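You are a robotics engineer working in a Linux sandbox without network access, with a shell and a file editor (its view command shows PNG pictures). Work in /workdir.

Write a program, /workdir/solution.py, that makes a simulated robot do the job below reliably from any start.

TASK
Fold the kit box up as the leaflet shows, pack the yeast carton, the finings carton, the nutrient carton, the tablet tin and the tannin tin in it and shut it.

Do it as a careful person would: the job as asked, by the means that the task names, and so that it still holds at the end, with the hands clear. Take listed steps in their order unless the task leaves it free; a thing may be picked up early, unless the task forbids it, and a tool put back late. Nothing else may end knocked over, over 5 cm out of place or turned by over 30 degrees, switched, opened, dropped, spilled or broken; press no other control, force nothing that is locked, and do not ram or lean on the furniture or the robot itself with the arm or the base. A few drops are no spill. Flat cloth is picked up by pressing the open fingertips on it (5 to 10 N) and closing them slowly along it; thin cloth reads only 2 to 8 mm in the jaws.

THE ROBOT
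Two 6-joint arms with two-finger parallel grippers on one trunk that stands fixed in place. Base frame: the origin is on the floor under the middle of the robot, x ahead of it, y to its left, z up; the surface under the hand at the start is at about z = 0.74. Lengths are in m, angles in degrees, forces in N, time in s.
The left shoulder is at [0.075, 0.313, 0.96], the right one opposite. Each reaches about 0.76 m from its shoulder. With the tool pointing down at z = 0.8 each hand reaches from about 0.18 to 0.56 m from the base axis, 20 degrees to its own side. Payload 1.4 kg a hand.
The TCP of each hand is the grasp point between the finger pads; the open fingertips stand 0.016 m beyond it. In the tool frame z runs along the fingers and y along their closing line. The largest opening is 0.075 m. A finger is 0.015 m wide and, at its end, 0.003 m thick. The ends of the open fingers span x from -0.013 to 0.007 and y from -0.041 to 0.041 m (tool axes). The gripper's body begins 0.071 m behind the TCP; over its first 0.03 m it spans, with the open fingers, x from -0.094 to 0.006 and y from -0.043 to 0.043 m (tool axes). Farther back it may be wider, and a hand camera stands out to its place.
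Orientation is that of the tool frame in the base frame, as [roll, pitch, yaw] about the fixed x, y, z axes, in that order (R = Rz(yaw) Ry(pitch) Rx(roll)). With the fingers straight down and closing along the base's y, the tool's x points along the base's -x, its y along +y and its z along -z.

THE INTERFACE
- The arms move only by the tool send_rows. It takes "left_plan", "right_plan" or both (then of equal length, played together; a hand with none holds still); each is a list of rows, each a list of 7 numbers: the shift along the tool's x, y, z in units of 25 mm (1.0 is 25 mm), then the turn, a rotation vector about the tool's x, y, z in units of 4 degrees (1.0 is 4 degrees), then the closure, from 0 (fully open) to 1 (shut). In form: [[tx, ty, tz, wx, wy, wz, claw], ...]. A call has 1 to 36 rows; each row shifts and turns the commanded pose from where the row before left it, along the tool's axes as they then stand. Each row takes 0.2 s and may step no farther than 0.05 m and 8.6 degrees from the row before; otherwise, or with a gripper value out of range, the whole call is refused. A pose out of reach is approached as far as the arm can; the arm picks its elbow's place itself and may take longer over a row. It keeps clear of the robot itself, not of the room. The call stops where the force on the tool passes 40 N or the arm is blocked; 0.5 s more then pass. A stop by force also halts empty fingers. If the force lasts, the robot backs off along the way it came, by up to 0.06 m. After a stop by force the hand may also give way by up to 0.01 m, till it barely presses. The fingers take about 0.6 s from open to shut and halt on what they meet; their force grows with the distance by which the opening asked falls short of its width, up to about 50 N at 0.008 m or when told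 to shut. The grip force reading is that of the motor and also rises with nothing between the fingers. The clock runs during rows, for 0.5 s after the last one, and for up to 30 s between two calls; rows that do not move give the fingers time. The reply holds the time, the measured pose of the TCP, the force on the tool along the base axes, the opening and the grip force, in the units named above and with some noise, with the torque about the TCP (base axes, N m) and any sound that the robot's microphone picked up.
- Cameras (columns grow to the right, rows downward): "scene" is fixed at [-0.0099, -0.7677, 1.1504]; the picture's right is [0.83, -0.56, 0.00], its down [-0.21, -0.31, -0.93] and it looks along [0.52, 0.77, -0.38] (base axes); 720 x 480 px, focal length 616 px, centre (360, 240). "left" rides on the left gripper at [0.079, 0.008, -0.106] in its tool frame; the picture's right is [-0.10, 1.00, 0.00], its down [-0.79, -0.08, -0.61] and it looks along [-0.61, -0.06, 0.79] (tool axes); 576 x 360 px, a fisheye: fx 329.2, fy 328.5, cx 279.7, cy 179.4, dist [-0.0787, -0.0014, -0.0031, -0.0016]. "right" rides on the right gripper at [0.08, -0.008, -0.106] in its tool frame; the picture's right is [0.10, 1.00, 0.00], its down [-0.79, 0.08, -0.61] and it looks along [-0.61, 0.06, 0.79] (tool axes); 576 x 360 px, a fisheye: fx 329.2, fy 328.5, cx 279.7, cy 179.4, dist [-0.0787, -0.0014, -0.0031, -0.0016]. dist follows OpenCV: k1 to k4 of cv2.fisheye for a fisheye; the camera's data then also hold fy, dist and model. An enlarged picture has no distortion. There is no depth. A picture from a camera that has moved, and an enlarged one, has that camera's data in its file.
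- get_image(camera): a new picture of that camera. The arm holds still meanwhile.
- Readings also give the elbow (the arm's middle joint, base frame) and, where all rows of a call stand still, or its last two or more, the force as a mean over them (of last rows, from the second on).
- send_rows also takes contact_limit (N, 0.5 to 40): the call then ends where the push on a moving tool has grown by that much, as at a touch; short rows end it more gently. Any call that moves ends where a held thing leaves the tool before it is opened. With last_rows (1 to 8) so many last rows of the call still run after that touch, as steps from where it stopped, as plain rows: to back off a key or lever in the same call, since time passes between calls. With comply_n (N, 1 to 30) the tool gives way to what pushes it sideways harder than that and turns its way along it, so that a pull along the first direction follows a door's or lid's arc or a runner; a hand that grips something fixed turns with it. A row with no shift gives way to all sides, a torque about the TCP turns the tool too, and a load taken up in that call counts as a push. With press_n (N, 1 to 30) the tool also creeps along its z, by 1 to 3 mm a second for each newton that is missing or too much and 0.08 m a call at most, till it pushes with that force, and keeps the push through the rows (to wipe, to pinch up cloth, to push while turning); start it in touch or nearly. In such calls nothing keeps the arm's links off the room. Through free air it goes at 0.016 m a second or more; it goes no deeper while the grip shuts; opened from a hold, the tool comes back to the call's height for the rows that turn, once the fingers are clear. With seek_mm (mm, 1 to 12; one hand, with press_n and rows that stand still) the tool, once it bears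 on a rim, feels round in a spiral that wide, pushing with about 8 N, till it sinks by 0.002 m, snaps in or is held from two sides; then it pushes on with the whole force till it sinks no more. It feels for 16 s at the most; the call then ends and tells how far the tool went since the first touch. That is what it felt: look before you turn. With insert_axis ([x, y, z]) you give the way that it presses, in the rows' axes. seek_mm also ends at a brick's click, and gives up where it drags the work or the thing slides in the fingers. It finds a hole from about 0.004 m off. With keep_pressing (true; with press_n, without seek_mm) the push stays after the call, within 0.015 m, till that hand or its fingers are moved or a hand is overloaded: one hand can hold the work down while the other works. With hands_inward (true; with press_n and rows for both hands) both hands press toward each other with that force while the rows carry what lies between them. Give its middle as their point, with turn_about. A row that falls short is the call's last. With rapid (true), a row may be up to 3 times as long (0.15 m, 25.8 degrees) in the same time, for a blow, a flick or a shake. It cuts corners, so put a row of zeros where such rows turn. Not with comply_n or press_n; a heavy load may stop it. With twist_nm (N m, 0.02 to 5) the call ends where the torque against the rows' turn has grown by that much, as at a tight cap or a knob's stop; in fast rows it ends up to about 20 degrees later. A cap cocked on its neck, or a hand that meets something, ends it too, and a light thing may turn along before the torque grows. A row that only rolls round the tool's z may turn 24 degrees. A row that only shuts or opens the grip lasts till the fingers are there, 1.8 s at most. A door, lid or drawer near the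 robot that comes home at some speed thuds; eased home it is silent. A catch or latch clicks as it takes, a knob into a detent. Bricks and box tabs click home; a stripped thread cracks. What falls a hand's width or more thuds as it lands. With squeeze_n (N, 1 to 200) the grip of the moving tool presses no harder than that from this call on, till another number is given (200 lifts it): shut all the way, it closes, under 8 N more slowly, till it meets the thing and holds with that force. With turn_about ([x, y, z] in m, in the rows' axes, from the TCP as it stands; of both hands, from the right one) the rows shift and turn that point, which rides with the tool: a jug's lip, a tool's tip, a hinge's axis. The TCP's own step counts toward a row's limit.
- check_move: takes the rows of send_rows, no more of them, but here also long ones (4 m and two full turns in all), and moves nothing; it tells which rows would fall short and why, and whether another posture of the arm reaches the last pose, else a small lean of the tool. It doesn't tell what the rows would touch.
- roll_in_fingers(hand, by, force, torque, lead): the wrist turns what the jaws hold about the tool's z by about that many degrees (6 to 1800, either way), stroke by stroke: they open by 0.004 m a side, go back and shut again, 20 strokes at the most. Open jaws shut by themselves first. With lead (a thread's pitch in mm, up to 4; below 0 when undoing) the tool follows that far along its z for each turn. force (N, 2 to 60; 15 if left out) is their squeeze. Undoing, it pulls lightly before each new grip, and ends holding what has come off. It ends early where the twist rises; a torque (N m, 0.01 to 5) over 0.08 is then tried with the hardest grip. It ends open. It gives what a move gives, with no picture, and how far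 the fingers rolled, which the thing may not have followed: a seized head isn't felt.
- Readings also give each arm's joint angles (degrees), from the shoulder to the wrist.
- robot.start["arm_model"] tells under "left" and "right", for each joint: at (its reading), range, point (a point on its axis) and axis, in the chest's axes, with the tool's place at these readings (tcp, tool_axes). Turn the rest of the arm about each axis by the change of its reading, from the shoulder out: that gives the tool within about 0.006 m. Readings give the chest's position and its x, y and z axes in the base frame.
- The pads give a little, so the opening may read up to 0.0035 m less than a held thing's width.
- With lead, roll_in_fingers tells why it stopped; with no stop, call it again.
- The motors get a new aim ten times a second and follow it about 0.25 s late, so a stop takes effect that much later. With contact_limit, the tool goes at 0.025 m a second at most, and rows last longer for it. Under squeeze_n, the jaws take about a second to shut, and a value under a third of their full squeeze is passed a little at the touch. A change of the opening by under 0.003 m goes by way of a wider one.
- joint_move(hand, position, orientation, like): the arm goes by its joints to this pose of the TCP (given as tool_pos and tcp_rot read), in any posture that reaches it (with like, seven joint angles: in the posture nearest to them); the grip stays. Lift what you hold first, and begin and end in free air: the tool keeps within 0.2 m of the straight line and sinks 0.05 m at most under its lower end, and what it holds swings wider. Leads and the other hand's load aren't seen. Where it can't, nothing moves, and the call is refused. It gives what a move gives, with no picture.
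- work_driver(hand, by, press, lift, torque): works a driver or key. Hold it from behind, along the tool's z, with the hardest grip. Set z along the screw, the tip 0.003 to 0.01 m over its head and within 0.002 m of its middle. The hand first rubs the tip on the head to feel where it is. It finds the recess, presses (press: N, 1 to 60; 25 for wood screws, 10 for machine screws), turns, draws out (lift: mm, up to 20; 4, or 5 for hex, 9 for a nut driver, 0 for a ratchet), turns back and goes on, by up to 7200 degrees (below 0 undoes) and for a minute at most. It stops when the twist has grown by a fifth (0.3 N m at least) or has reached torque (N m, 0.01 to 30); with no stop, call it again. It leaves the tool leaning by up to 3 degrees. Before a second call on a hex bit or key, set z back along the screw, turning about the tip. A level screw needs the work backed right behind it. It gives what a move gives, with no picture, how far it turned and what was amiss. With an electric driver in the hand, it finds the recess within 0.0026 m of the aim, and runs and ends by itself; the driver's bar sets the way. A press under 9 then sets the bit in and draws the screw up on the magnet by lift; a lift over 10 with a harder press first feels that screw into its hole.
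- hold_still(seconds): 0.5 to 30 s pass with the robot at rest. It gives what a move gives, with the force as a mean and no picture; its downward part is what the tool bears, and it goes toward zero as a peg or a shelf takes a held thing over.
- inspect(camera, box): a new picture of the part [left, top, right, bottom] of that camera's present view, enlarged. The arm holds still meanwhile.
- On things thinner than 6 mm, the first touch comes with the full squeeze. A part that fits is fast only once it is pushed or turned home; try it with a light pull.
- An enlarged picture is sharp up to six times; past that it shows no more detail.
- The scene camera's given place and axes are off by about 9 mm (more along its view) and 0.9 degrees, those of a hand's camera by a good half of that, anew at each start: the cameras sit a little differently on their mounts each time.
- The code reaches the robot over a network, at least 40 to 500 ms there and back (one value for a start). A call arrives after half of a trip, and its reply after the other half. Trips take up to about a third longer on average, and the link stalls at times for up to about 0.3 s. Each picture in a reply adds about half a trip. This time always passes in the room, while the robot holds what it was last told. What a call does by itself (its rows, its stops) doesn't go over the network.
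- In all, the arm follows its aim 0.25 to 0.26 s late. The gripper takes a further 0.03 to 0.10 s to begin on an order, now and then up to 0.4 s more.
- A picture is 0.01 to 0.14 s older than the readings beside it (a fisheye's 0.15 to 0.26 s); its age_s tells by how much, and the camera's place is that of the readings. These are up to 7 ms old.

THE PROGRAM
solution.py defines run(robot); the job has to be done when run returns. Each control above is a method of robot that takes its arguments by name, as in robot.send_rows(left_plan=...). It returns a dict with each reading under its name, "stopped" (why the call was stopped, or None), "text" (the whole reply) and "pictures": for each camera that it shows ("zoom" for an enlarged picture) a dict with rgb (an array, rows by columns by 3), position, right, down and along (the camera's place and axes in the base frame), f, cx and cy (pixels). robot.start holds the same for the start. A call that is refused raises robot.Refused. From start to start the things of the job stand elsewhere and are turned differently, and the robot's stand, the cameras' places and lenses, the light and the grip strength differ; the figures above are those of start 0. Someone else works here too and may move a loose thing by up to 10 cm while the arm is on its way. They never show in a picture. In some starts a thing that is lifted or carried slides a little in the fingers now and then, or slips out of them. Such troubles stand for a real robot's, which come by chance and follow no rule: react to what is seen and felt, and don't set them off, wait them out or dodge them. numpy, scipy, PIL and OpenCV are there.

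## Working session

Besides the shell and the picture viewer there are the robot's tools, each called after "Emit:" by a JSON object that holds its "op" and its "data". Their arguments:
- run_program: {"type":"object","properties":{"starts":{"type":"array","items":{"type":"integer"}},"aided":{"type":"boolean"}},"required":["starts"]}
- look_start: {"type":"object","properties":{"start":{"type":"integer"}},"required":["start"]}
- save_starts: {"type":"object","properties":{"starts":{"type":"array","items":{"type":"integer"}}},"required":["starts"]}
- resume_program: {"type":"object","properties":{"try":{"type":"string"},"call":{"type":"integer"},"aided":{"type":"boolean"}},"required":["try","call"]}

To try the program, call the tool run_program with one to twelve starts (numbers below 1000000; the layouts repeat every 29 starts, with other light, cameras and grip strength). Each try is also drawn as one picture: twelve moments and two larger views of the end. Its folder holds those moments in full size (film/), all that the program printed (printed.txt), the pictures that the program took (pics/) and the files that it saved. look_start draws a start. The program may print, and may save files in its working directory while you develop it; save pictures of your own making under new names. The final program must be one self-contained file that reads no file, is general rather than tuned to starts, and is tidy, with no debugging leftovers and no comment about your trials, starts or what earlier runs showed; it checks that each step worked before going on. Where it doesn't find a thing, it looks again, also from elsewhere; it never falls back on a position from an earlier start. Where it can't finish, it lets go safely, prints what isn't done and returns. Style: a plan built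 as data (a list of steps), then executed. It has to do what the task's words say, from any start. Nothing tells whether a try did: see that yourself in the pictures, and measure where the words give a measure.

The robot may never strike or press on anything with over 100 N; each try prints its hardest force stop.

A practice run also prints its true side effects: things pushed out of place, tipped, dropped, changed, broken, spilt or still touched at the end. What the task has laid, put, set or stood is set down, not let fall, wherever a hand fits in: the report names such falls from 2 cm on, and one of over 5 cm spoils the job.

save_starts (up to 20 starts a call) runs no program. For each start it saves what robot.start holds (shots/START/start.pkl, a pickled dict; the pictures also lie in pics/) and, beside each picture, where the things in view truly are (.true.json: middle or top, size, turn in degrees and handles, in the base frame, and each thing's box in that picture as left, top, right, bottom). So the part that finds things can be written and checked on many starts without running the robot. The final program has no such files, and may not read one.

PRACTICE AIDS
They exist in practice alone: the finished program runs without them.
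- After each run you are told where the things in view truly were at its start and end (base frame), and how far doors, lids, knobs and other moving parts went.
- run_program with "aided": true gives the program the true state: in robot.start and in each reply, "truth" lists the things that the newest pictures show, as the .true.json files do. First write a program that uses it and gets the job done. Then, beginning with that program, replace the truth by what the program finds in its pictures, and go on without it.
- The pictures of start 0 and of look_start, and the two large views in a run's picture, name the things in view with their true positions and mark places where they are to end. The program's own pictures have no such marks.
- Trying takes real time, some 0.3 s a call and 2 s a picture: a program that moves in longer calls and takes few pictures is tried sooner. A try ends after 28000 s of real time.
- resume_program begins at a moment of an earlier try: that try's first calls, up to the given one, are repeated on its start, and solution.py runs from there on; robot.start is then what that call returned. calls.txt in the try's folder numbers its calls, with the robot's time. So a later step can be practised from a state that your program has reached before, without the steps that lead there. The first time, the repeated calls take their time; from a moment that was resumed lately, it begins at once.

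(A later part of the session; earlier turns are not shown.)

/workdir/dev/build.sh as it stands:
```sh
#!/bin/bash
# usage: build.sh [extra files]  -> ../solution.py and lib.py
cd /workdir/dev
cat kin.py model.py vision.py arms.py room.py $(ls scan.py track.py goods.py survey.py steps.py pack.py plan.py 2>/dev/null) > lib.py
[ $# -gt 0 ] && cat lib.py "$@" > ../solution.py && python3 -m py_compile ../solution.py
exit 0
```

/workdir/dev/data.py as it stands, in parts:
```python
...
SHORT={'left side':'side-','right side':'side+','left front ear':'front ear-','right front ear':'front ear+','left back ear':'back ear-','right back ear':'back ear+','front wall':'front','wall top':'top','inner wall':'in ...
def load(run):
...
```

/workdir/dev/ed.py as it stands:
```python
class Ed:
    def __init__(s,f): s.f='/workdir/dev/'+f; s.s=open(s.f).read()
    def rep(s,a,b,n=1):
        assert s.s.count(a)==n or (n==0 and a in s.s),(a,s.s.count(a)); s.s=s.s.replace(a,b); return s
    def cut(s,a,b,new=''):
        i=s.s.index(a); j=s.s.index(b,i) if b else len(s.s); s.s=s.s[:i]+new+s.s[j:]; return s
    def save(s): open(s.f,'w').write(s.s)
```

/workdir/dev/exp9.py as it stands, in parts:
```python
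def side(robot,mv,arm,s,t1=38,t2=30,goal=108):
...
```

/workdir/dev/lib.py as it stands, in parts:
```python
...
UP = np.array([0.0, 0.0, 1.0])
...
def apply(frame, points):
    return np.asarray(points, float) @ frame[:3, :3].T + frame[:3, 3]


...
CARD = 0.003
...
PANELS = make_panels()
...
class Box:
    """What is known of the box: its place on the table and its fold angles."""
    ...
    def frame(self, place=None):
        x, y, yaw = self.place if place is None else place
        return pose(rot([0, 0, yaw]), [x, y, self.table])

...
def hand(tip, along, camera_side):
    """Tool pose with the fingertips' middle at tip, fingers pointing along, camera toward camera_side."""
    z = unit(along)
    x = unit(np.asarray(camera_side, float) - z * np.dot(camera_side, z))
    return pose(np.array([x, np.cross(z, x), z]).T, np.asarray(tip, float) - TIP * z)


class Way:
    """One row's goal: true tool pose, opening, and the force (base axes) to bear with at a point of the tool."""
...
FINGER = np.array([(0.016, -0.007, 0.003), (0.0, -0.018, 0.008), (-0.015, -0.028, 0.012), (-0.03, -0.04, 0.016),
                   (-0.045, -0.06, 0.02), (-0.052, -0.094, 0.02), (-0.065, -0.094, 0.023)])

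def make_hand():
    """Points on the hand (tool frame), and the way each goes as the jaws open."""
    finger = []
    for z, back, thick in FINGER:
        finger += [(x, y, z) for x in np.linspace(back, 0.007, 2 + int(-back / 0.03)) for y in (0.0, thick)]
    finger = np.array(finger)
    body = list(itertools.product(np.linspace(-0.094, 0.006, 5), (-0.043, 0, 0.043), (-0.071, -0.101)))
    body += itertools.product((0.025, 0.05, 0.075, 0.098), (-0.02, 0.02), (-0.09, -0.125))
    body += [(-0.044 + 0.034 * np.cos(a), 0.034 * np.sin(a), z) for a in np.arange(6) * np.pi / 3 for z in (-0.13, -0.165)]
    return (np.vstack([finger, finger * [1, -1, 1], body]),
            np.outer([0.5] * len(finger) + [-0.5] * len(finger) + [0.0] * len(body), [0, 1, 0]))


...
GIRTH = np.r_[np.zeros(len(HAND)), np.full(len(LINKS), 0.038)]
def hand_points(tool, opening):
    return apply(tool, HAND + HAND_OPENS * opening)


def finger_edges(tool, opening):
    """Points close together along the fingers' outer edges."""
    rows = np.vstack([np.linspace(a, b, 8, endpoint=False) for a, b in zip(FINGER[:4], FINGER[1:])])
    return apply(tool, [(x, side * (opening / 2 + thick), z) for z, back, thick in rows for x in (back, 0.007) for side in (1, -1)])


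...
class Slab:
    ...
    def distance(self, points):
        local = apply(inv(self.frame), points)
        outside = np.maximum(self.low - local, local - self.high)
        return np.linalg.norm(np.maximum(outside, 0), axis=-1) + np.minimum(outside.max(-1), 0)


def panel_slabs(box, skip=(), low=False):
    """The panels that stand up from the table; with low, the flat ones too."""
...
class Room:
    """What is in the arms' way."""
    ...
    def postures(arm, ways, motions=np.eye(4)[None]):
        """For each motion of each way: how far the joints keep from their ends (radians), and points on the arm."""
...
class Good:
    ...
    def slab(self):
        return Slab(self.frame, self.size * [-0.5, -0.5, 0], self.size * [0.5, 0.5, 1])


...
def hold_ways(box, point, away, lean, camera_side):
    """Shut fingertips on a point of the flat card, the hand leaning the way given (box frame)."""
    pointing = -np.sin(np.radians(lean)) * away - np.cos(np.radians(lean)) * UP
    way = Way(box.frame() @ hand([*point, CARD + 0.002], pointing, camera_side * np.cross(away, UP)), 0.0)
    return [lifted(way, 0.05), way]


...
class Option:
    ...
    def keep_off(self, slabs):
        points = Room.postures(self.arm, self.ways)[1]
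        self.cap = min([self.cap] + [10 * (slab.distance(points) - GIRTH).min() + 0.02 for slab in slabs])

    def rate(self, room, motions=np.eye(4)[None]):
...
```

View /workdir/pics/m.png

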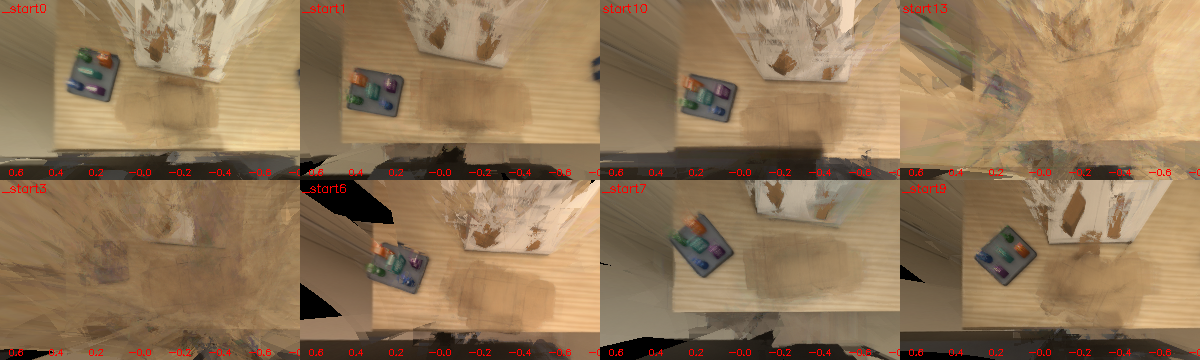

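```bash
cd /workdir/dev; cp steps.py steps_v10.py; ls ../runs/073_start13/pics | tail -3;  ls ../runs/073_start13/pics | wc -l; grep -c "get_image\|inspect" ../runs/073_start13/trace.txt; python3 - <<'E'
from ed import Ed
e=Ed('room.py')
e.cut("def make_hand():","LINKS =",'''def make_hand(spacing):
    """Points on the hand (tool frame), and the way each goes as the jaws open."""
    def row(a, b):
        return np.linspace(a, b, 2 + int(np.abs(np.subtract(a, b)).max() / spacing))
    rows = np.unique(np.vstack([row(a, b) for a, b in zip(FINGER, FINGER[1:])]).round(6), axis=0)
    finger = np.array([(x, y, z) for z, back, thick in rows for x in row(back, 0.007) for y in (0.0, thick)])
    body = list(itertools.product(row(-0.094, 0.006), row(-0.043, 0.043), (-0.071, -0.101)))
    body += itertools.product(row(0.025, 0.098), (-0.02, 0.02), (-0.09, -0.125))
    body += [(-0.044 + 0.034 * np.cos(a), 0.034 * np.sin(a), z) for a in np.arange(6) * np.pi / 3 for z in (-0.13, -0.165)]
    return (np.vstack([finger, finger * [1, -1, 1], body]),
            np.outer([0.5] * len(finger) + [-0.5] * len(finger) + [0.0] * len(body), [0, 1, 0]))


HAND, HAND_OPENS = make_hand(0.036)
SKIN, SKIN_OPENS = make_hand(0.012)
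''')
e.rep('''def finger_edges(''','''def skin_points(ways):
    return np.vstack([apply(way.tool, SKIN + SKIN_OPENS * way.opening) for way in ways])


def finger_edges(''')
e.save()
e=Ed('steps.py')
e.rep("""        points = Room.postures(self.arm, self.ways)[1]
        self.cap = min([self.cap] + [10 * (slab.distance(points) - GIRTH).min() + 0.02 for slab in slabs])
""","""        skin, links = skin_points(self.ways), Room.postures(self.arm, self.ways)[1][:, GIRTH > 0]
        self.cap = min([self.cap] + [10 * min(slab.distance(skin).min(), slab.distance(links).min() - GIRTH.max()) + 0.02 for slab in slabs])
""")
e.rep('''    """Shut fingertips on a point of the flat card, the hand leaning the way given (box frame)."""
    pointing = -np.sin(np.radians(lean)) * away - np.cos(np.radians(lean)) * UP
    way = Way(box.frame() @ hand([*point, CARD + 0.002], pointing, camera_side * np.cross(away, UP)), 0.0)
''','''    """Shut fingertips on a point of the flat card, the hand leaning the way given (box frame); camera_side 0 is the upper side."""
    pointing = -np.sin(np.radians(lean)) * away - np.cos(np.radians(lean)) * UP
    way = Way(box.frame() @ hand([*point, CARD + 0.002], pointing, camera_side * np.cross(away, UP) if camera_side else -away), 0.0)
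''')
e.save()
E
./build.sh; cat > an21.py <<'E'
from lib import *
import pickle,glob
from data import SHORT
print(len(HAND),len(SKIN))
for run,calls in (('3',(304,320,337)),('10',(372,425,452,735)),('0',(444,)),('9',(315,286)),('6',(285,287)),('7',(343,346))):
    d='/workdir/runs/073_start'+run; it=pickle.load(open(d+'/log.pkl','rb'))
    for k in calls:
        n,kw,r,note=it[k]; b=Box(*note['box'][0],.74); b.angles=note['box'][2]; s='left' if 'left_plan' in kw else 'right'
        a=it[k+1][3]['arms'][s]; w=Way(a['tool'],a['opening']); P=skin_points([w]); Q=hand_points(w.tool,w.opening)
        o=[]
        for nme in ('side+','side-','front ear+','front ear-','back ear+','back ear-'):
            sl=panel_slabs(b,[x for x in PANELS if x!=nme])
            if sl: D=sl[0].distance(P); o.append((round(D.min()*1000),round(sl[0].distance(Q).min()*1000),nme,np.round(SKIN[D.argmin()]*1000).astype(int).tolist()))
        print(run,k,s,min(o))
E
python3 an21.py
```

```text
987_right.png
989_right.json
989_right.png
376
185
140 576
3 304 left (18, 18, 'side-', [77, 20, -90])
3 320 left (19, 19, 'side-', [67, 20, -90])
3 337 left (15, 16, 'side-', [67, 20, -90])
10 372 left (8, 8, 'back ear-', [-94, -20, -52])
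10 425 left (6, 6, 'back ear-', [-94, -20, -52])
10 452 left (13, 13, 'back ear-', [-94, -20, -52])
10 735 left (-2, 8, 'side-', [-71, -20, -47])
0 444 left (-3, 1, 'front ear-', [-39, -18, -38])
9 315 right (11, 13, 'side+', [88, -20, -90])
9 286 right (32, 32, 'side+', [77, -20, -90])
6 285 right (13, 13, 'side-', [-94, -20, -52])
6 287 left (0, 0, 'side+', [7, 0, 16])
7 343 left (64, 64, 'front ear-', [-94, -20, -52])
7 346 right (-3, -3, 'front ear+', [-10, -8, 0])
```

```bash
cd /workdir/dev; wc -l kin.py model.py vision.py arms.py room.py scan.py track.py goods.py survey.py steps.py pack.py plan.py dbg.py exp30.py; cat steps.py | sed -n 1,420p
```

```text
   151 kin.py
    79 model.py
   211 vision.py
   256 arms.py
   122 room.py
    63 scan.py
    53 track.py
    66 goods.py
   128 survey.py
   983 steps.py
   123 pack.py
    58 plan.py
   114 dbg.py
    24 exp30.py
  2431 total


# ---------------------------------------------------------------- ways of the hands at the box
def lifted(way, height):
    return Way(pose(position=height * UP) @ way.tool, way.opening)


class Crease:
    """A crease in cross-section: the inner fingertip pins the parent panel, the outer one works the flap.

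    pin is that fingertip's distance from the crease, tilt the hand's lean toward the parent.
    """

    def __init__(self, box, name, along, camera_side):
        self.frame, self.pin, self.level = box.frame(), 0.01, 0.0
        self.out = np.array([*PANELS[name][2], 0.0])
        across = np.abs(self.out[[1, 0, 2]])
        self.point = np.array([*PANELS[name][1], 0.0]) * np.abs(self.out) + along * across
        self.camera_side = camera_side * across

    def way(self, tilt, span, press=0.0, share=1.0, lift=0.0, pull=0.0, ask=None):
        """The hand with its jaws span apart; share of the press lies on the inner fingertip."""
        t = np.radians(tilt)
        closing, pointing = np.cos(t) * self.out + np.sin(t) * UP, np.sin(t) * self.out - np.cos(t) * UP
        tool = hand(self.point - self.pin * self.out + (CARD + self.level + lift) * UP + (span / 2 + 0.003) * closing,
                    pointing, self.camera_side)
        bearing = -np.sign(tool[:3, 1] @ closing) * (span / 2 + 0.002) * (2 * share - 1)
        return Way(self.frame @ tool, span if ask is None else ask,
                   self.frame[:3, :3] @ (-press * UP - pull * self.out), [0, bearing, TIP])

    def turned(self, angle):
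        """The motion (base frame) that folds the flap further by this angle."""
        return self.frame @ about(self.point + CARD / 2 * UP, np.cross(self.out, UP), angle) @ inv(self.frame)

    def sweeping(self, length, fold, lean):
        """Tilt and span at which the outer finger holds a raised flap at this angle."""
        angle = np.radians(fold)
        tilts = np.radians(np.linspace(0, lean, 50))
        t = tilts[(length - 0.012) * np.sin(angle - tilts) >= self.pin * np.sin(tilts)][-1]
        radius = self.pin * np.sin(t) / np.sin(angle - t) if angle - t > np.pi / 2 else length
        return np.degrees(t), self.pin * np.cos(t) + radius * np.cos(angle - t) - 0.0015

    def measure(self, arm):
        """Pin, height and tilt that the hand has now."""
        tool = inv(self.frame) @ arm.tool()
        closing = tool[:3, 1] * np.sign(tool[:3, 1] @ self.out)
        corner = apply(tool, [0, 0, TIP]) - (arm.opening / 2 + 0.003) * closing
        return (self.point - corner) @ self.out, corner[2] - CARD, np.degrees(np.arcsin(closing[2]))


def hold_ways(box, point, away, lean, camera_side):
    """Shut fingertips on a point of the flat card, the hand leaning the way given (box frame); camera_side 0 is the upper side."""
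    pointing = -np.sin(np.radians(lean)) * away - np.cos(np.radians(lean)) * UP
    way = Way(box.frame() @ hand([*point, CARD + 0.002], pointing, camera_side * np.cross(away, UP) if camera_side else -away), 0.0)
    return [lifted(way, 0.05), way]


def ear_ways(box, name, flat, camera_side, turns, lean, brief=False):
    """An open hand comes down over a standing ear and its outer finger sweeps the ear in; with flat, shut fingers press it on to its wall.

    The hand turns with the ear between the two angles in turns, and leans along the box's y by lean.
    """
    side, opening = PANELS[name][0], 0.0 if flat else 0.034
    outward, onward = np.array([*PANELS[side][2], 0.0]), np.array([*PANELS[name][2], 0.0])
    wall = about(*crease(side), min(box.angles[side] + 2, 88))
    slant = turn([-1, 0, 0], lean) @ turn(np.cross(UP, outward), 3)

    def way(fold, off=0.0, push=0.0, lift=0.0):
        yaw = slant @ turn(np.cross(outward, onward), np.clip(fold, *turns))
        tool = hand(np.zeros(3), yaw @ -UP, camera_side * yaw @ onward)
        finger = hand_points(tool, opening)
        radius = 0.037 if flat else np.interp(fold, [0, 50, 125], [0.043, 0.038, 0.05])
        height = np.interp(fold, [0, 50, 125], [0.016, 0.021, 0.015])
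        finger = finger[(finger @ yaw @ UP < 0.033) & (flat | (finger @ yaw @ outward > 0))]
        frame = wall @ about(*crease(name), fold)
        normal, radial = frame[:3, 2], frame[:3, :3] @ onward
        ahead = finger @ normal
        weight = np.exp((ahead - ahead.max()) / 0.004)
        aim = apply(frame, outward * 0.126 + onward * (EAR_Y + radius))
        tip = np.linalg.solve([normal, radial, UP], [aim @ normal - ahead.max() - off,
                                                     (aim - weight @ finger / weight.sum()) @ radial, height + lift])
        return Way(box.frame() @ pose(position=tip) @ tool, opening, box.frame()[:3, :3] @ normal * push)
    start, (end, rest) = box.angles[name], (177, 72) if flat else (127, 54)
    if brief:
        return [way(start, 0.015, lift=0.05), way(start, 0.015), way(45 + start / 2), way(90), way(end), way(rest, lift=0.05)]
    return ([way(start, 0.015, lift=0.05), way(start, 0.015), way(start, 0.005)]
            + [way(fold, 0.0, np.interp(fold, [start, start + 50, 130, 170], [0.5, 1.5, 1.5, 6])) for fold in np.linspace(start + 3, end, 16)]
            + [way(end, 0.0, 7 if flat else 1.5)] * 2
            + [way(fold) for fold in np.linspace(end, rest + 4, 5)[1:]] + [way(rest, lift=0.025), way(rest, lift=0.055)])


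def wall_grip(box, name, along, camera_side, lean):
    """The way to hold a standing side wall from above."""
    outward = np.array([*PANELS[name][2], 0.0])
    tool = hand(outward * 0.124 + [0, along, CARD / 2], turn(UP, lean) @ -outward, [0, camera_side, 0])
    return Way(box.panel(name) @ tool, 0.03)


class Front:
    """The front wall, or its part beyond the top crease, in cross-section: u runs outward from the crease, z up from it.

    The outer fingertip bears on the wall at radius; push is a learnt outward force on top of the expected one.
    """
    LEAN, STEEP, OPEN, STRADDLE = 45, 58, 0.066, 0.038

    def __init__(self, box, along, camera_side, hinge=-END_Y):
        self.frame, self.along, self.camera_side, self.hinge = box.frame(), along, camera_side, hinge
        self.radius, self.push = 0.037, 0.0

    def way(self, tip, lean, opening, force=(0, 0), ask=None):
        """The hand, leaning outward, with the end of its outer finger's pad at tip (u, z)."""
        t = np.radians(lean)
        u, z = np.array(tip) - opening / 2 * np.array([np.cos(t), -np.sin(t)])
        tool = hand([self.along, self.hinge - u, z + CARD / 2], [0, np.sin(t), -np.cos(t)], [self.camera_side, 0, 0])
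        return Way(self.frame @ tool, opening if ask is None else ask, self.frame[:3, :3] @ [0, -force[0], force[1]])

    def pad(self, arm):
        """Points (u, z) along the outer finger's pad, from its end."""
        tool = inv(self.frame) @ arm.tool()
        pad = apply(tool, [[0, -np.sign(tool[1, 1]) * arm.opening / 2, TIP - s] for s in np.arange(0, 0.04, 0.001)])
        return self.hinge - pad[:, 1], pad[:, 2] - CARD / 2

    def height(self, arm):
        return self.pad(arm)[1][0]

    def measure(self, arm):
        """The angle at which the outer finger holds the wall, and its tip's radius."""
        u, z = self.pad(arm)
        radius = np.hypot(u, z)
        return np.degrees(np.arctan2(z, u) + CARD / 2 / radius)[radius < max(0.056, radius[0] + 1e-6)].max(), radius[0]

    def raising(self, angle, rest):
        """The outer finger, under the wall's far edge, holds it at this angle."""
        lean = np.interp(angle, [50, 80], [self.LEAN, self.STEEP]) if self.hinge == -END_Y else self.LEAN
        tip = self.radius * heading(angle) if angle + lean > 90 else 0.056 * heading(angle) - (0.056 - self.radius) * heading(90 - lean)
        tip -= CARD / 2 * heading(angle + 90)
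        force = 0.19 * np.clip((angle - rest) / 30, 0, 1) / np.interp(angle, [42, 50], [0.056, self.radius])
        force = (force - self.push) * heading(angle + 90)
        return self.way((tip.real, max(tip.imag, 0.0065)), lean, self.OPEN, (force.real, force.imag))

    def nearing(self, rest):
        way = self.raising(rest, rest)
        return [Way(pose(position=self.frame[:3, :3] @ [0, -back, rise]) @ way.tool, way.opening)
                for back, rise in ((0.04, 0.075), (0.028, 0.02), (0.014, 0.0))]

    def astride(self, span, ask, height, press=0.0, lean=0.0):
        return self.way((span / 2 - 0.003, height), lean, span, (0, -press), ask=ask)

    def rolling(self, lean, depth=0.0, press=0.0):
        """The hand straightens about its outer fingertip, so that the inner one rolls the inner wall in."""
        height = self.radius - depth
        force = np.interp(lean, [6, 20, 45], [0, -1, -4]) + self.push, np.interp(lean, [6, 20, 50], [-10, -7, 0]) - press
        return self.way((CARD / 2 + height * np.sin(np.radians(90 - UPRIGHT)), height), lean,
                        np.interp(lean, [12, 30, self.STEEP], [self.STRADDLE, 0.037, 0.043]), force)


class Lid:
    """The lid, pushed from behind by the shut fingers.

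    camera is the hand's turn about its fingers, swing its turn about the vertical.
    """
    FOOT, FAR, NEAR, TOP = 0.166, 0.125, 0.05, 0.095      # where the fingertips bear, along the card from the lid's crease

    def __init__(self, box, camera, swing):
        self.box, self.camera, self.swing = box, camera, swing

    def way(self, back, lid, radius, push=0.0, against=0.0, off=0.0):
        """against is the other hand's push on the flap, which this one takes up."""
        name, end = ('flap', FLAP_END) if LID_Y + radius > FLAP_Y else ('lid', FLAP_Y)
        panel = panel_frames({**self.box.angles, 'back': back, 'lid': lid})[name]
        slant = turn(UP, self.swing) @ turn([-1, 0, 0], np.interp(back + lid, [60, 150], [55, 35]))
        tool = hand(np.zeros(3), slant @ -UP, slant @ turn(UP, self.camera) @ [0, -1, 0])
        edges = np.vstack([finger_edges(tool, 0.0), hand_points(tool, 0.0)]) @ panel[:3, :3]
        facing = (edges[:, 1] < end - LID_Y - radius) & (np.abs(edges[:, 0]) < WING_X)
        tip = apply(panel, [0, LID_Y + radius, -edges[facing, 2].max() - off])
        force = panel[:3, :3] @ [0, -0.18 * push * (name == 'lid'), push] - against * np.array([0, 0.8, np.interp(lid, [60, 80], [0.4, 0.75])])
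        return Way(self.box.frame() @ pose(position=tip) @ tool, 0.0, self.box.frame()[:3, :3] @ force)

    def path(self, *marks):
        """Ways through marks (back, lid, radius, push), the first left out."""
        ways = []
        for a, b in zip(np.array(marks), np.array(marks[1:])):
            count = int(max(abs(b[:2].sum() - a[:2].sum()) / 3, abs(b[2] - a[2]) / 0.012)) + 2
            ways += [self.way(*mark) for mark in np.linspace(a, b, count + 1)[1:]]
        return ways

    def nearing(self, back, lid, radius):
        way = self.way(back, lid, radius, off=0.008)
        behind = Way(pose(position=self.box.frame()[:3, 1] * 0.045 + 0.005 * UP) @ way.tool, way.opening)
        return [lifted(behind, 0.05), behind, way]

    def prising(self):
        """The flat lid is lifted by a push at its flap's foot, far enough to leave a gap under it."""
        back, lid = self.box.angles['back'], self.box.angles['lid']
        return [(back, lid, self.FOOT, 0), (back, lid, self.FOOT, 3.5), (17, 13, self.FOOT, 3.5), (40, 16, self.FOOT, 2.5)]

    def raising(self):
        back, lid = self.box.angles['back'], self.box.angles['lid']
        first = (back, lid, np.interp(back + lid, [8, 25], [0.139, self.FAR]), 0)
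        return [first, (max(back + 8, 58), max(lid, 10), self.FAR, 1.5), (92, max(lid + 5, 16), self.NEAR, 4)]

    def shutting(self):
        return self.raising() + [(92, 38, self.NEAR, 6.5), (92, 58, self.NEAR, 6.5)]

    def pressing(self):
        return [(90, 75, self.TOP, 0), (90, 90, self.TOP, 0)]

    def measure(self, arm):
        """The angle at which the fingertips hold the lid on the upright back wall."""
        _, y, z = apply(inv(self.box.frame()) @ arm.tool(), [0, 0, TIP]) - [0, END_Y, WALL + CARD / 2]
        return np.degrees(np.arctan2(-y, z) + 0.0045 / np.hypot(y, z))


class Tuck:
    """The back of one finger catches the flap's edge and carries it down behind the front wall, like a shoehorn.

    Places in the cross-section are complex numbers, y + iz.
    """
    OPEN, CATCH, RADIUS, LOWEST = 0.04, 0.012, 0.144, -5
    HINGE = 0.083 + 0.0503j

    def __init__(self, box, along, camera_side):
        self.box, self.along, self.camera_side = box, along, camera_side
        self.more = 0.0      # learnt push, on top of the expected one
        self.take(back=90, lid=60)

    def take(self, **angles):
        self.frame = self.box.frame()
        self.first = self.polar(complex(*apply(panel_frames({**self.box.angles, **angles})['flap'], [0, FLAP_END, 0.001])[1:]))

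    def polar(self, point):
        return abs(point - self.HINGE), np.degrees(np.angle(-np.conj(point - self.HINGE)))

    def finger(self, point, lean, opening, depth, force):
        """The finger on the side that the hand points to, with its back on this point, depth short of its end."""
        down, across = heading(lean - 90), heading(lean)
        tip = point + depth * down - (opening / 2 + np.interp(depth, TIP - FINGER[:, 0], FINGER[:, 2])) * across
        tool = hand([self.along, tip.real, tip.imag], [0, down.real, down.imag], [self.camera_side, 0, 0])
        return Way(self.frame @ tool, opening, self.frame[:3, :3] @ [0, force.real, force.imag],
                   [0, np.sign(tool[1, 1]) * opening / 2, TIP - depth])

    def stage(self, share):
        """The flap edge's radius and elevation about the lid's crease at this share of the way, and the force on it."""
        radius, elevation = self.first
        bent = 1 - (1 - share) ** 2.5
        elevation += (self.LOWEST - elevation) * share
        force = (5.5 + self.more) * bent * heading(-elevation)
        return radius + (self.RADIUS - radius) * bent, elevation, force

    def way(self, share, off=0.0):
        radius, elevation, force = self.stage(share)
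        return self.finger(self.HINGE - (radius + off) * heading(-elevation), np.clip(29 - elevation, 0, 30), self.OPEN, self.CATCH, force)

    def seated(self, lift=0.0, press=0.0):
        """The finger between the flap and the front wall."""
        return self.finger(-0.0655 + 0.038j + lift * heading(108), 18, self.OPEN, self.CATCH, -1j * press)

    def lid(self, share):
        """The lid's angle at this share of the way."""
        radius, elevation, _ = self.stage(share)
        length, flap = FLAP_Y - LID_Y, FLAP_END - FLAP_Y
        return 90 - elevation - np.degrees(np.arccos(min(1, (length ** 2 + radius ** 2 - flap ** 2) / (2 * length * radius))))

    def measure(self, arm):
        """The radius and elevation that the finger's catching point has."""
        tool = inv(self.frame) @ arm.tool()
        return self.polar(complex(*apply(tool, [0, np.sign(tool[1, 1]) * (arm.opening / 2 + 0.0064), TIP - self.CATCH])[1:]))


def heading(degrees):
    return np.exp(1j * np.radians(degrees))


UPRIGHT = 85     # the front wall is kept short of upright, or it would wedge the ears and the side walls
# name: its width, the places along its crease to work at, the farthest that it is bent
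FLAPS = {'side+': (0.0485, (0.0, -0.025, 0.025), 140), 'side-': (0.0485, (0.0, -0.025, 0.025), 140),
         'wing+': (0.04, (0.222, 0.205), 140), 'wing-': (0.04, (0.222, 0.205), 140),
         'flap': (0.04, (0.0, -0.03, 0.03), 108), 'top': (0.0543, (0.018, -0.018), 140), 'front': (0.0525, (0.018, -0.018), 60)}


# ---------------------------------------------------------------- the work
GOOD = 0.15      # ease beyond this is of no use
SLANTS = np.array([hand(np.zeros(3), [a, b, -1], turn(UP, yaw) @ [1, 0, 0])
                   for a, b, yaw in itertools.product(*[np.linspace(-0.8, 0.8, 5)] * 2, range(0, 360, 30))])


class Option:
    """One way for an arm to do a piece of work, as a few of its poses."""

    def __init__(self, arm, ways, box, touch=(), cost=0.0, **how):
        self.arm, self.ways, self.cost, self.how = arm, ways, cost, how
        self.cap = GOOD
        self.keep_off(panel_slabs(box, touch))

    def keep_off(self, slabs):
        skin, links = skin_points(self.ways), Room.postures(self.arm, self.ways)[1][:, GIRTH > 0]
        self.cap = min([self.cap] + [10 * min(slab.distance(skin).min(), slab.distance(links).min() - GIRTH.max()) + 0.02 for slab in slabs])

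    def rate(self, room, motions=np.eye(4)[None]):
        return np.minimum(room.ease(self.arm, self.ways, motions), self.cap) - self.cost


class Job:
    def __init__(self, robot, mover, box):
        self.robot, self.mover, self.box, self.room = robot, mover, box, Room()
        self.left, self.right = mover.arms['left'], mover.arms['right']
        self.arms = (self.right, self.left)

    # ---- getting about
    def other(self, arm):
        return self.right if arm is self.left else self.left

    def cloud(self, arm):
        return self.room.postures(arm, [Way(arm.tool(), arm.opening)])[1]

    def travel(self, arm, way, margin=0.008):
        """Up, over and down to a way in free air, by the lowest route that is clear of the box by this margin."""
        mover, here, other = self.mover, self.mover.here(arm), self.cloud(self.other(arm))
        slabs, routes = panel_slabs(self.box), []
        for clear in (0.05, 0.085, 0.12, 0.16, 0.2, 0.24):
            ends = [lifted(w, max(0.0, self.box.table + clear - hand_points(w.tool, w.opening)[:, 2].min())) for w in (here, way)]
            first, last = (arm.solve(w.tool, seed_for(arm, w.tool))[0] for w in ends)
            route = [Way(arm.chain.forward(first + (last - first) * s), way.opening) for s in np.linspace(0.04, 0.96, 16)]
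            points = self.room.postures(arm, route)[1]
            ease = min([0.1, self.room.ease(arm, route)[0] + 0.03, self.room.apart(points, other),
                        10 * (points[..., 2].min() - self.box.table - 0.02)]
                       + [10 * ((slab.distance(points) - GIRTH).min() - margin) for slab in slabs])
            routes.append((ease - 0.3 * clear, first, last))
            if ease > 0.06:
                break
        _, first, last = max(routes, key=lambda route: route[0])
        if gap(here.tool, arm.chain.forward(first))[0] > 0.003:
            mover.line(arm, Way(arm.chain.forward(first), here.opening), free=True)
        mover.swing(arm, last, way.opening)
        if gap(way.tool, arm.chain.forward(last))[0] > 0.002:
            mover.line(arm, way, 0.012, free=True)

    def park(self, arm):
        """Draw the arm up and aside."""
        way = Way(hand([0.29, 0.5 if arm is self.left else -0.52, self.box.table + 0.18], -UP, [-1, 0, 0]), arm.asked)
        if gap(way.tool, arm.tool())[0] > 0.03:
            self.travel(arm, way)

    def make_way(self, option):
        """Park the other arm if it is in this option's way."""
        other = self.other(option.arm)
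        if self.room.apart(self.room.postures(option.arm, option.ways)[1], self.cloud(other)) < 0.7:
            self.park(other)

    def best(self, options):
        return max(options, key=lambda option: option.rate(self.room)[0])

    def best_pair(self, holds, works):
        """The hold and the work, for one arm each, that go best together."""
        rates = {option: option.rate(self.room)[0] for option in holds + works}
        clouds = {option: self.room.postures(option.arm, [option.ways[-1], lifted(option.ways[-1], -0.07)] if option in holds else option.ways)[1]
                  for option in rates}
        best = (-np.inf, None, None)
        for hold, work in sorted(((h, w) for h in holds for w in works if h.arm is not w.arm), key=lambda p: -min(rates[p[0]], rates[p[1]])):
            least, both = min(rates[hold], rates[work]), 0.05 * (rates[hold] + rates[work])
            if least + both > best[0]:
                score = min(least, self.room.apart(clouds[hold], clouds[work]) - hold.cost - work.cost) + both
                best = max(best, (score, hold, work), key=lambda pair: pair[0])
        self.robot.say('pair', best[0], rates[best[1]], rates[best[2]])
        return best[1:]

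    # ---- looking
    def view(self, arm, target, distances, worth):
        """Take the hand's camera to the free place round the target that is worth the most; returns its picture and pose."""
        slants = SLANTS[SLANTS[:, 2, :3] @ SIGHT < -0.62]
        tools, eye = np.concatenate([slants] * len(distances)), [Way(np.eye(4), FULL_OPENING)]
        tools[:, :3, 3] = target - np.concatenate([slants[:, :3, :3] @ (distance * SIGHT + arm.seat[:3, 3]) for distance in distances])
        points, other = self.room.postures(arm, eye, tools)[1], self.cloud(self.other(arm))[0]
        gaps = [slab.distance(points) - GIRTH - 0.03 for slab in panel_slabs(self.box)] + [points[..., 2] - self.box.table - 0.07]
        gaps += [cKDTree(other[part]).query(points)[0] - GIRTH - GIRTH[part].max() - 0.05 for part in (GIRTH == 0, GIRTH > 0)]
        ease = np.minimum(self.room.ease(arm, eye, tools) - 0.08, 10 * np.hstack(gaps).min(1))
        score = 20 * np.minimum(ease, 0) - 0.35 * np.abs(arm.chain.inverse(tools)[0] - arm.joints()).max(1)
        near = np.argsort(-score)[:max(10, min(150, (ease > -0.03).sum()))]
        best = near[np.argmax(score[near] + worth(tools[near] @ arm.mount()))]
        self.travel(arm, Way(tools[best], FULL_OPENING))
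        return self.robot.get_image(camera=arm.side)['pictures'][arm.side], arm.camera()

    def overview(self, arm, hinges, earlier):
        """A picture of the box that shows these hinges well, from another side than the earlier cameras."""
        box, blockers = self.box, self.cloud(self.other(arm))[0]
        middles = [apply(box.panel(name), [*np.mean(PANELS[name][3], 0), 0]) for name in hinges or ['floor']]
        target = 0.6 * np.mean(middles, 0) + 0.4 * apply(box.frame(), [0, 0, 0.02])

        def worth(cameras):
            apart = [np.linalg.norm(cameras[:, :3, 3] - camera[:3, 3], axis=1) for camera in earlier]
            return view_worth(box, hinges, arm.lens, cameras, blockers) + 7 * np.min(apart + [np.full(len(cameras), 0.22)], 0)
        return self.view(arm, target, (0.27, 0.33), worth)

    # ---- moving the box to where the arms work well
    def motions(self):
        """Shifts and turns of the box that keep it on the free table, and what each costs."""
        centre, points = self.box.frame()[:3, 3], footprint(self.box)
        steps = np.array(list(itertools.product(np.arange(-0.14, 0.15, 0.02), np.arange(-0.12, 0.25, 0.03), range(-40, 41, 10))))
        turns = Rotation.from_euler('z', steps[:, 2:], degrees=True).as_matrix()
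        motions = np.tile(np.eye(4), (len(steps), 1, 1))
        motions[:, :3, :3], motions[:, :3, 3] = turns, centre + steps * [1, 1, 0] - turns @ centre
        moved = points @ turns.transpose(0, 2, 1) + motions[:, None, :3, 3]
        now, end = self.room.margin(points).min(), self.room.margin(moved).min(1)
        fits = (end >= min(now, 0.01)) & (self.room.margin((moved + points) / 2).min(1) >= min(now, 0.01) - 0.005)
        length = np.linalg.norm(steps * [1, 1, 0.002], axis=1)
        cost = np.where(length > 1e-6, 0.03 + 0.2 * length, 0.0) + 2 * np.maximum(0, 0.03 - end)
        return motions[fits], cost[fits]

    def arrange(self, *choices):
        """Slide the box to where one of the choices goes best; each is a list of needs, each need a list of options."""
        def rate(motions):
            return np.max([np.min([np.max([option.rate(self.room, motions) for option in need], 0) for need in needs], 0)
                           for needs in choices], 0)
        grips = [Option(arm, [lifted(way, 0.04), way], self.box, (name,), abs(lean) / 1000, move=self.slide)
                 for name in ('side+', 'side-') if self.box.angles[name] > 50 and self.box.angles['back'] + self.box.angles['lid'] < 80
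                 for arm in self.arms
                 for way, lean in [(wall_grip(self.box, name, 0.0, side, lean), lean) for side in (1, -1) for lean in (0, -30, 30)]]
        if rate(np.eye(4)[None])[0] > 0.09 and self.room.margin(footprint(self.box)).min() > 0.015:
            return False
        grips = [grip for grip in grips + self.drag_options() if grip.rate(self.room)[0] > -0.05]
```

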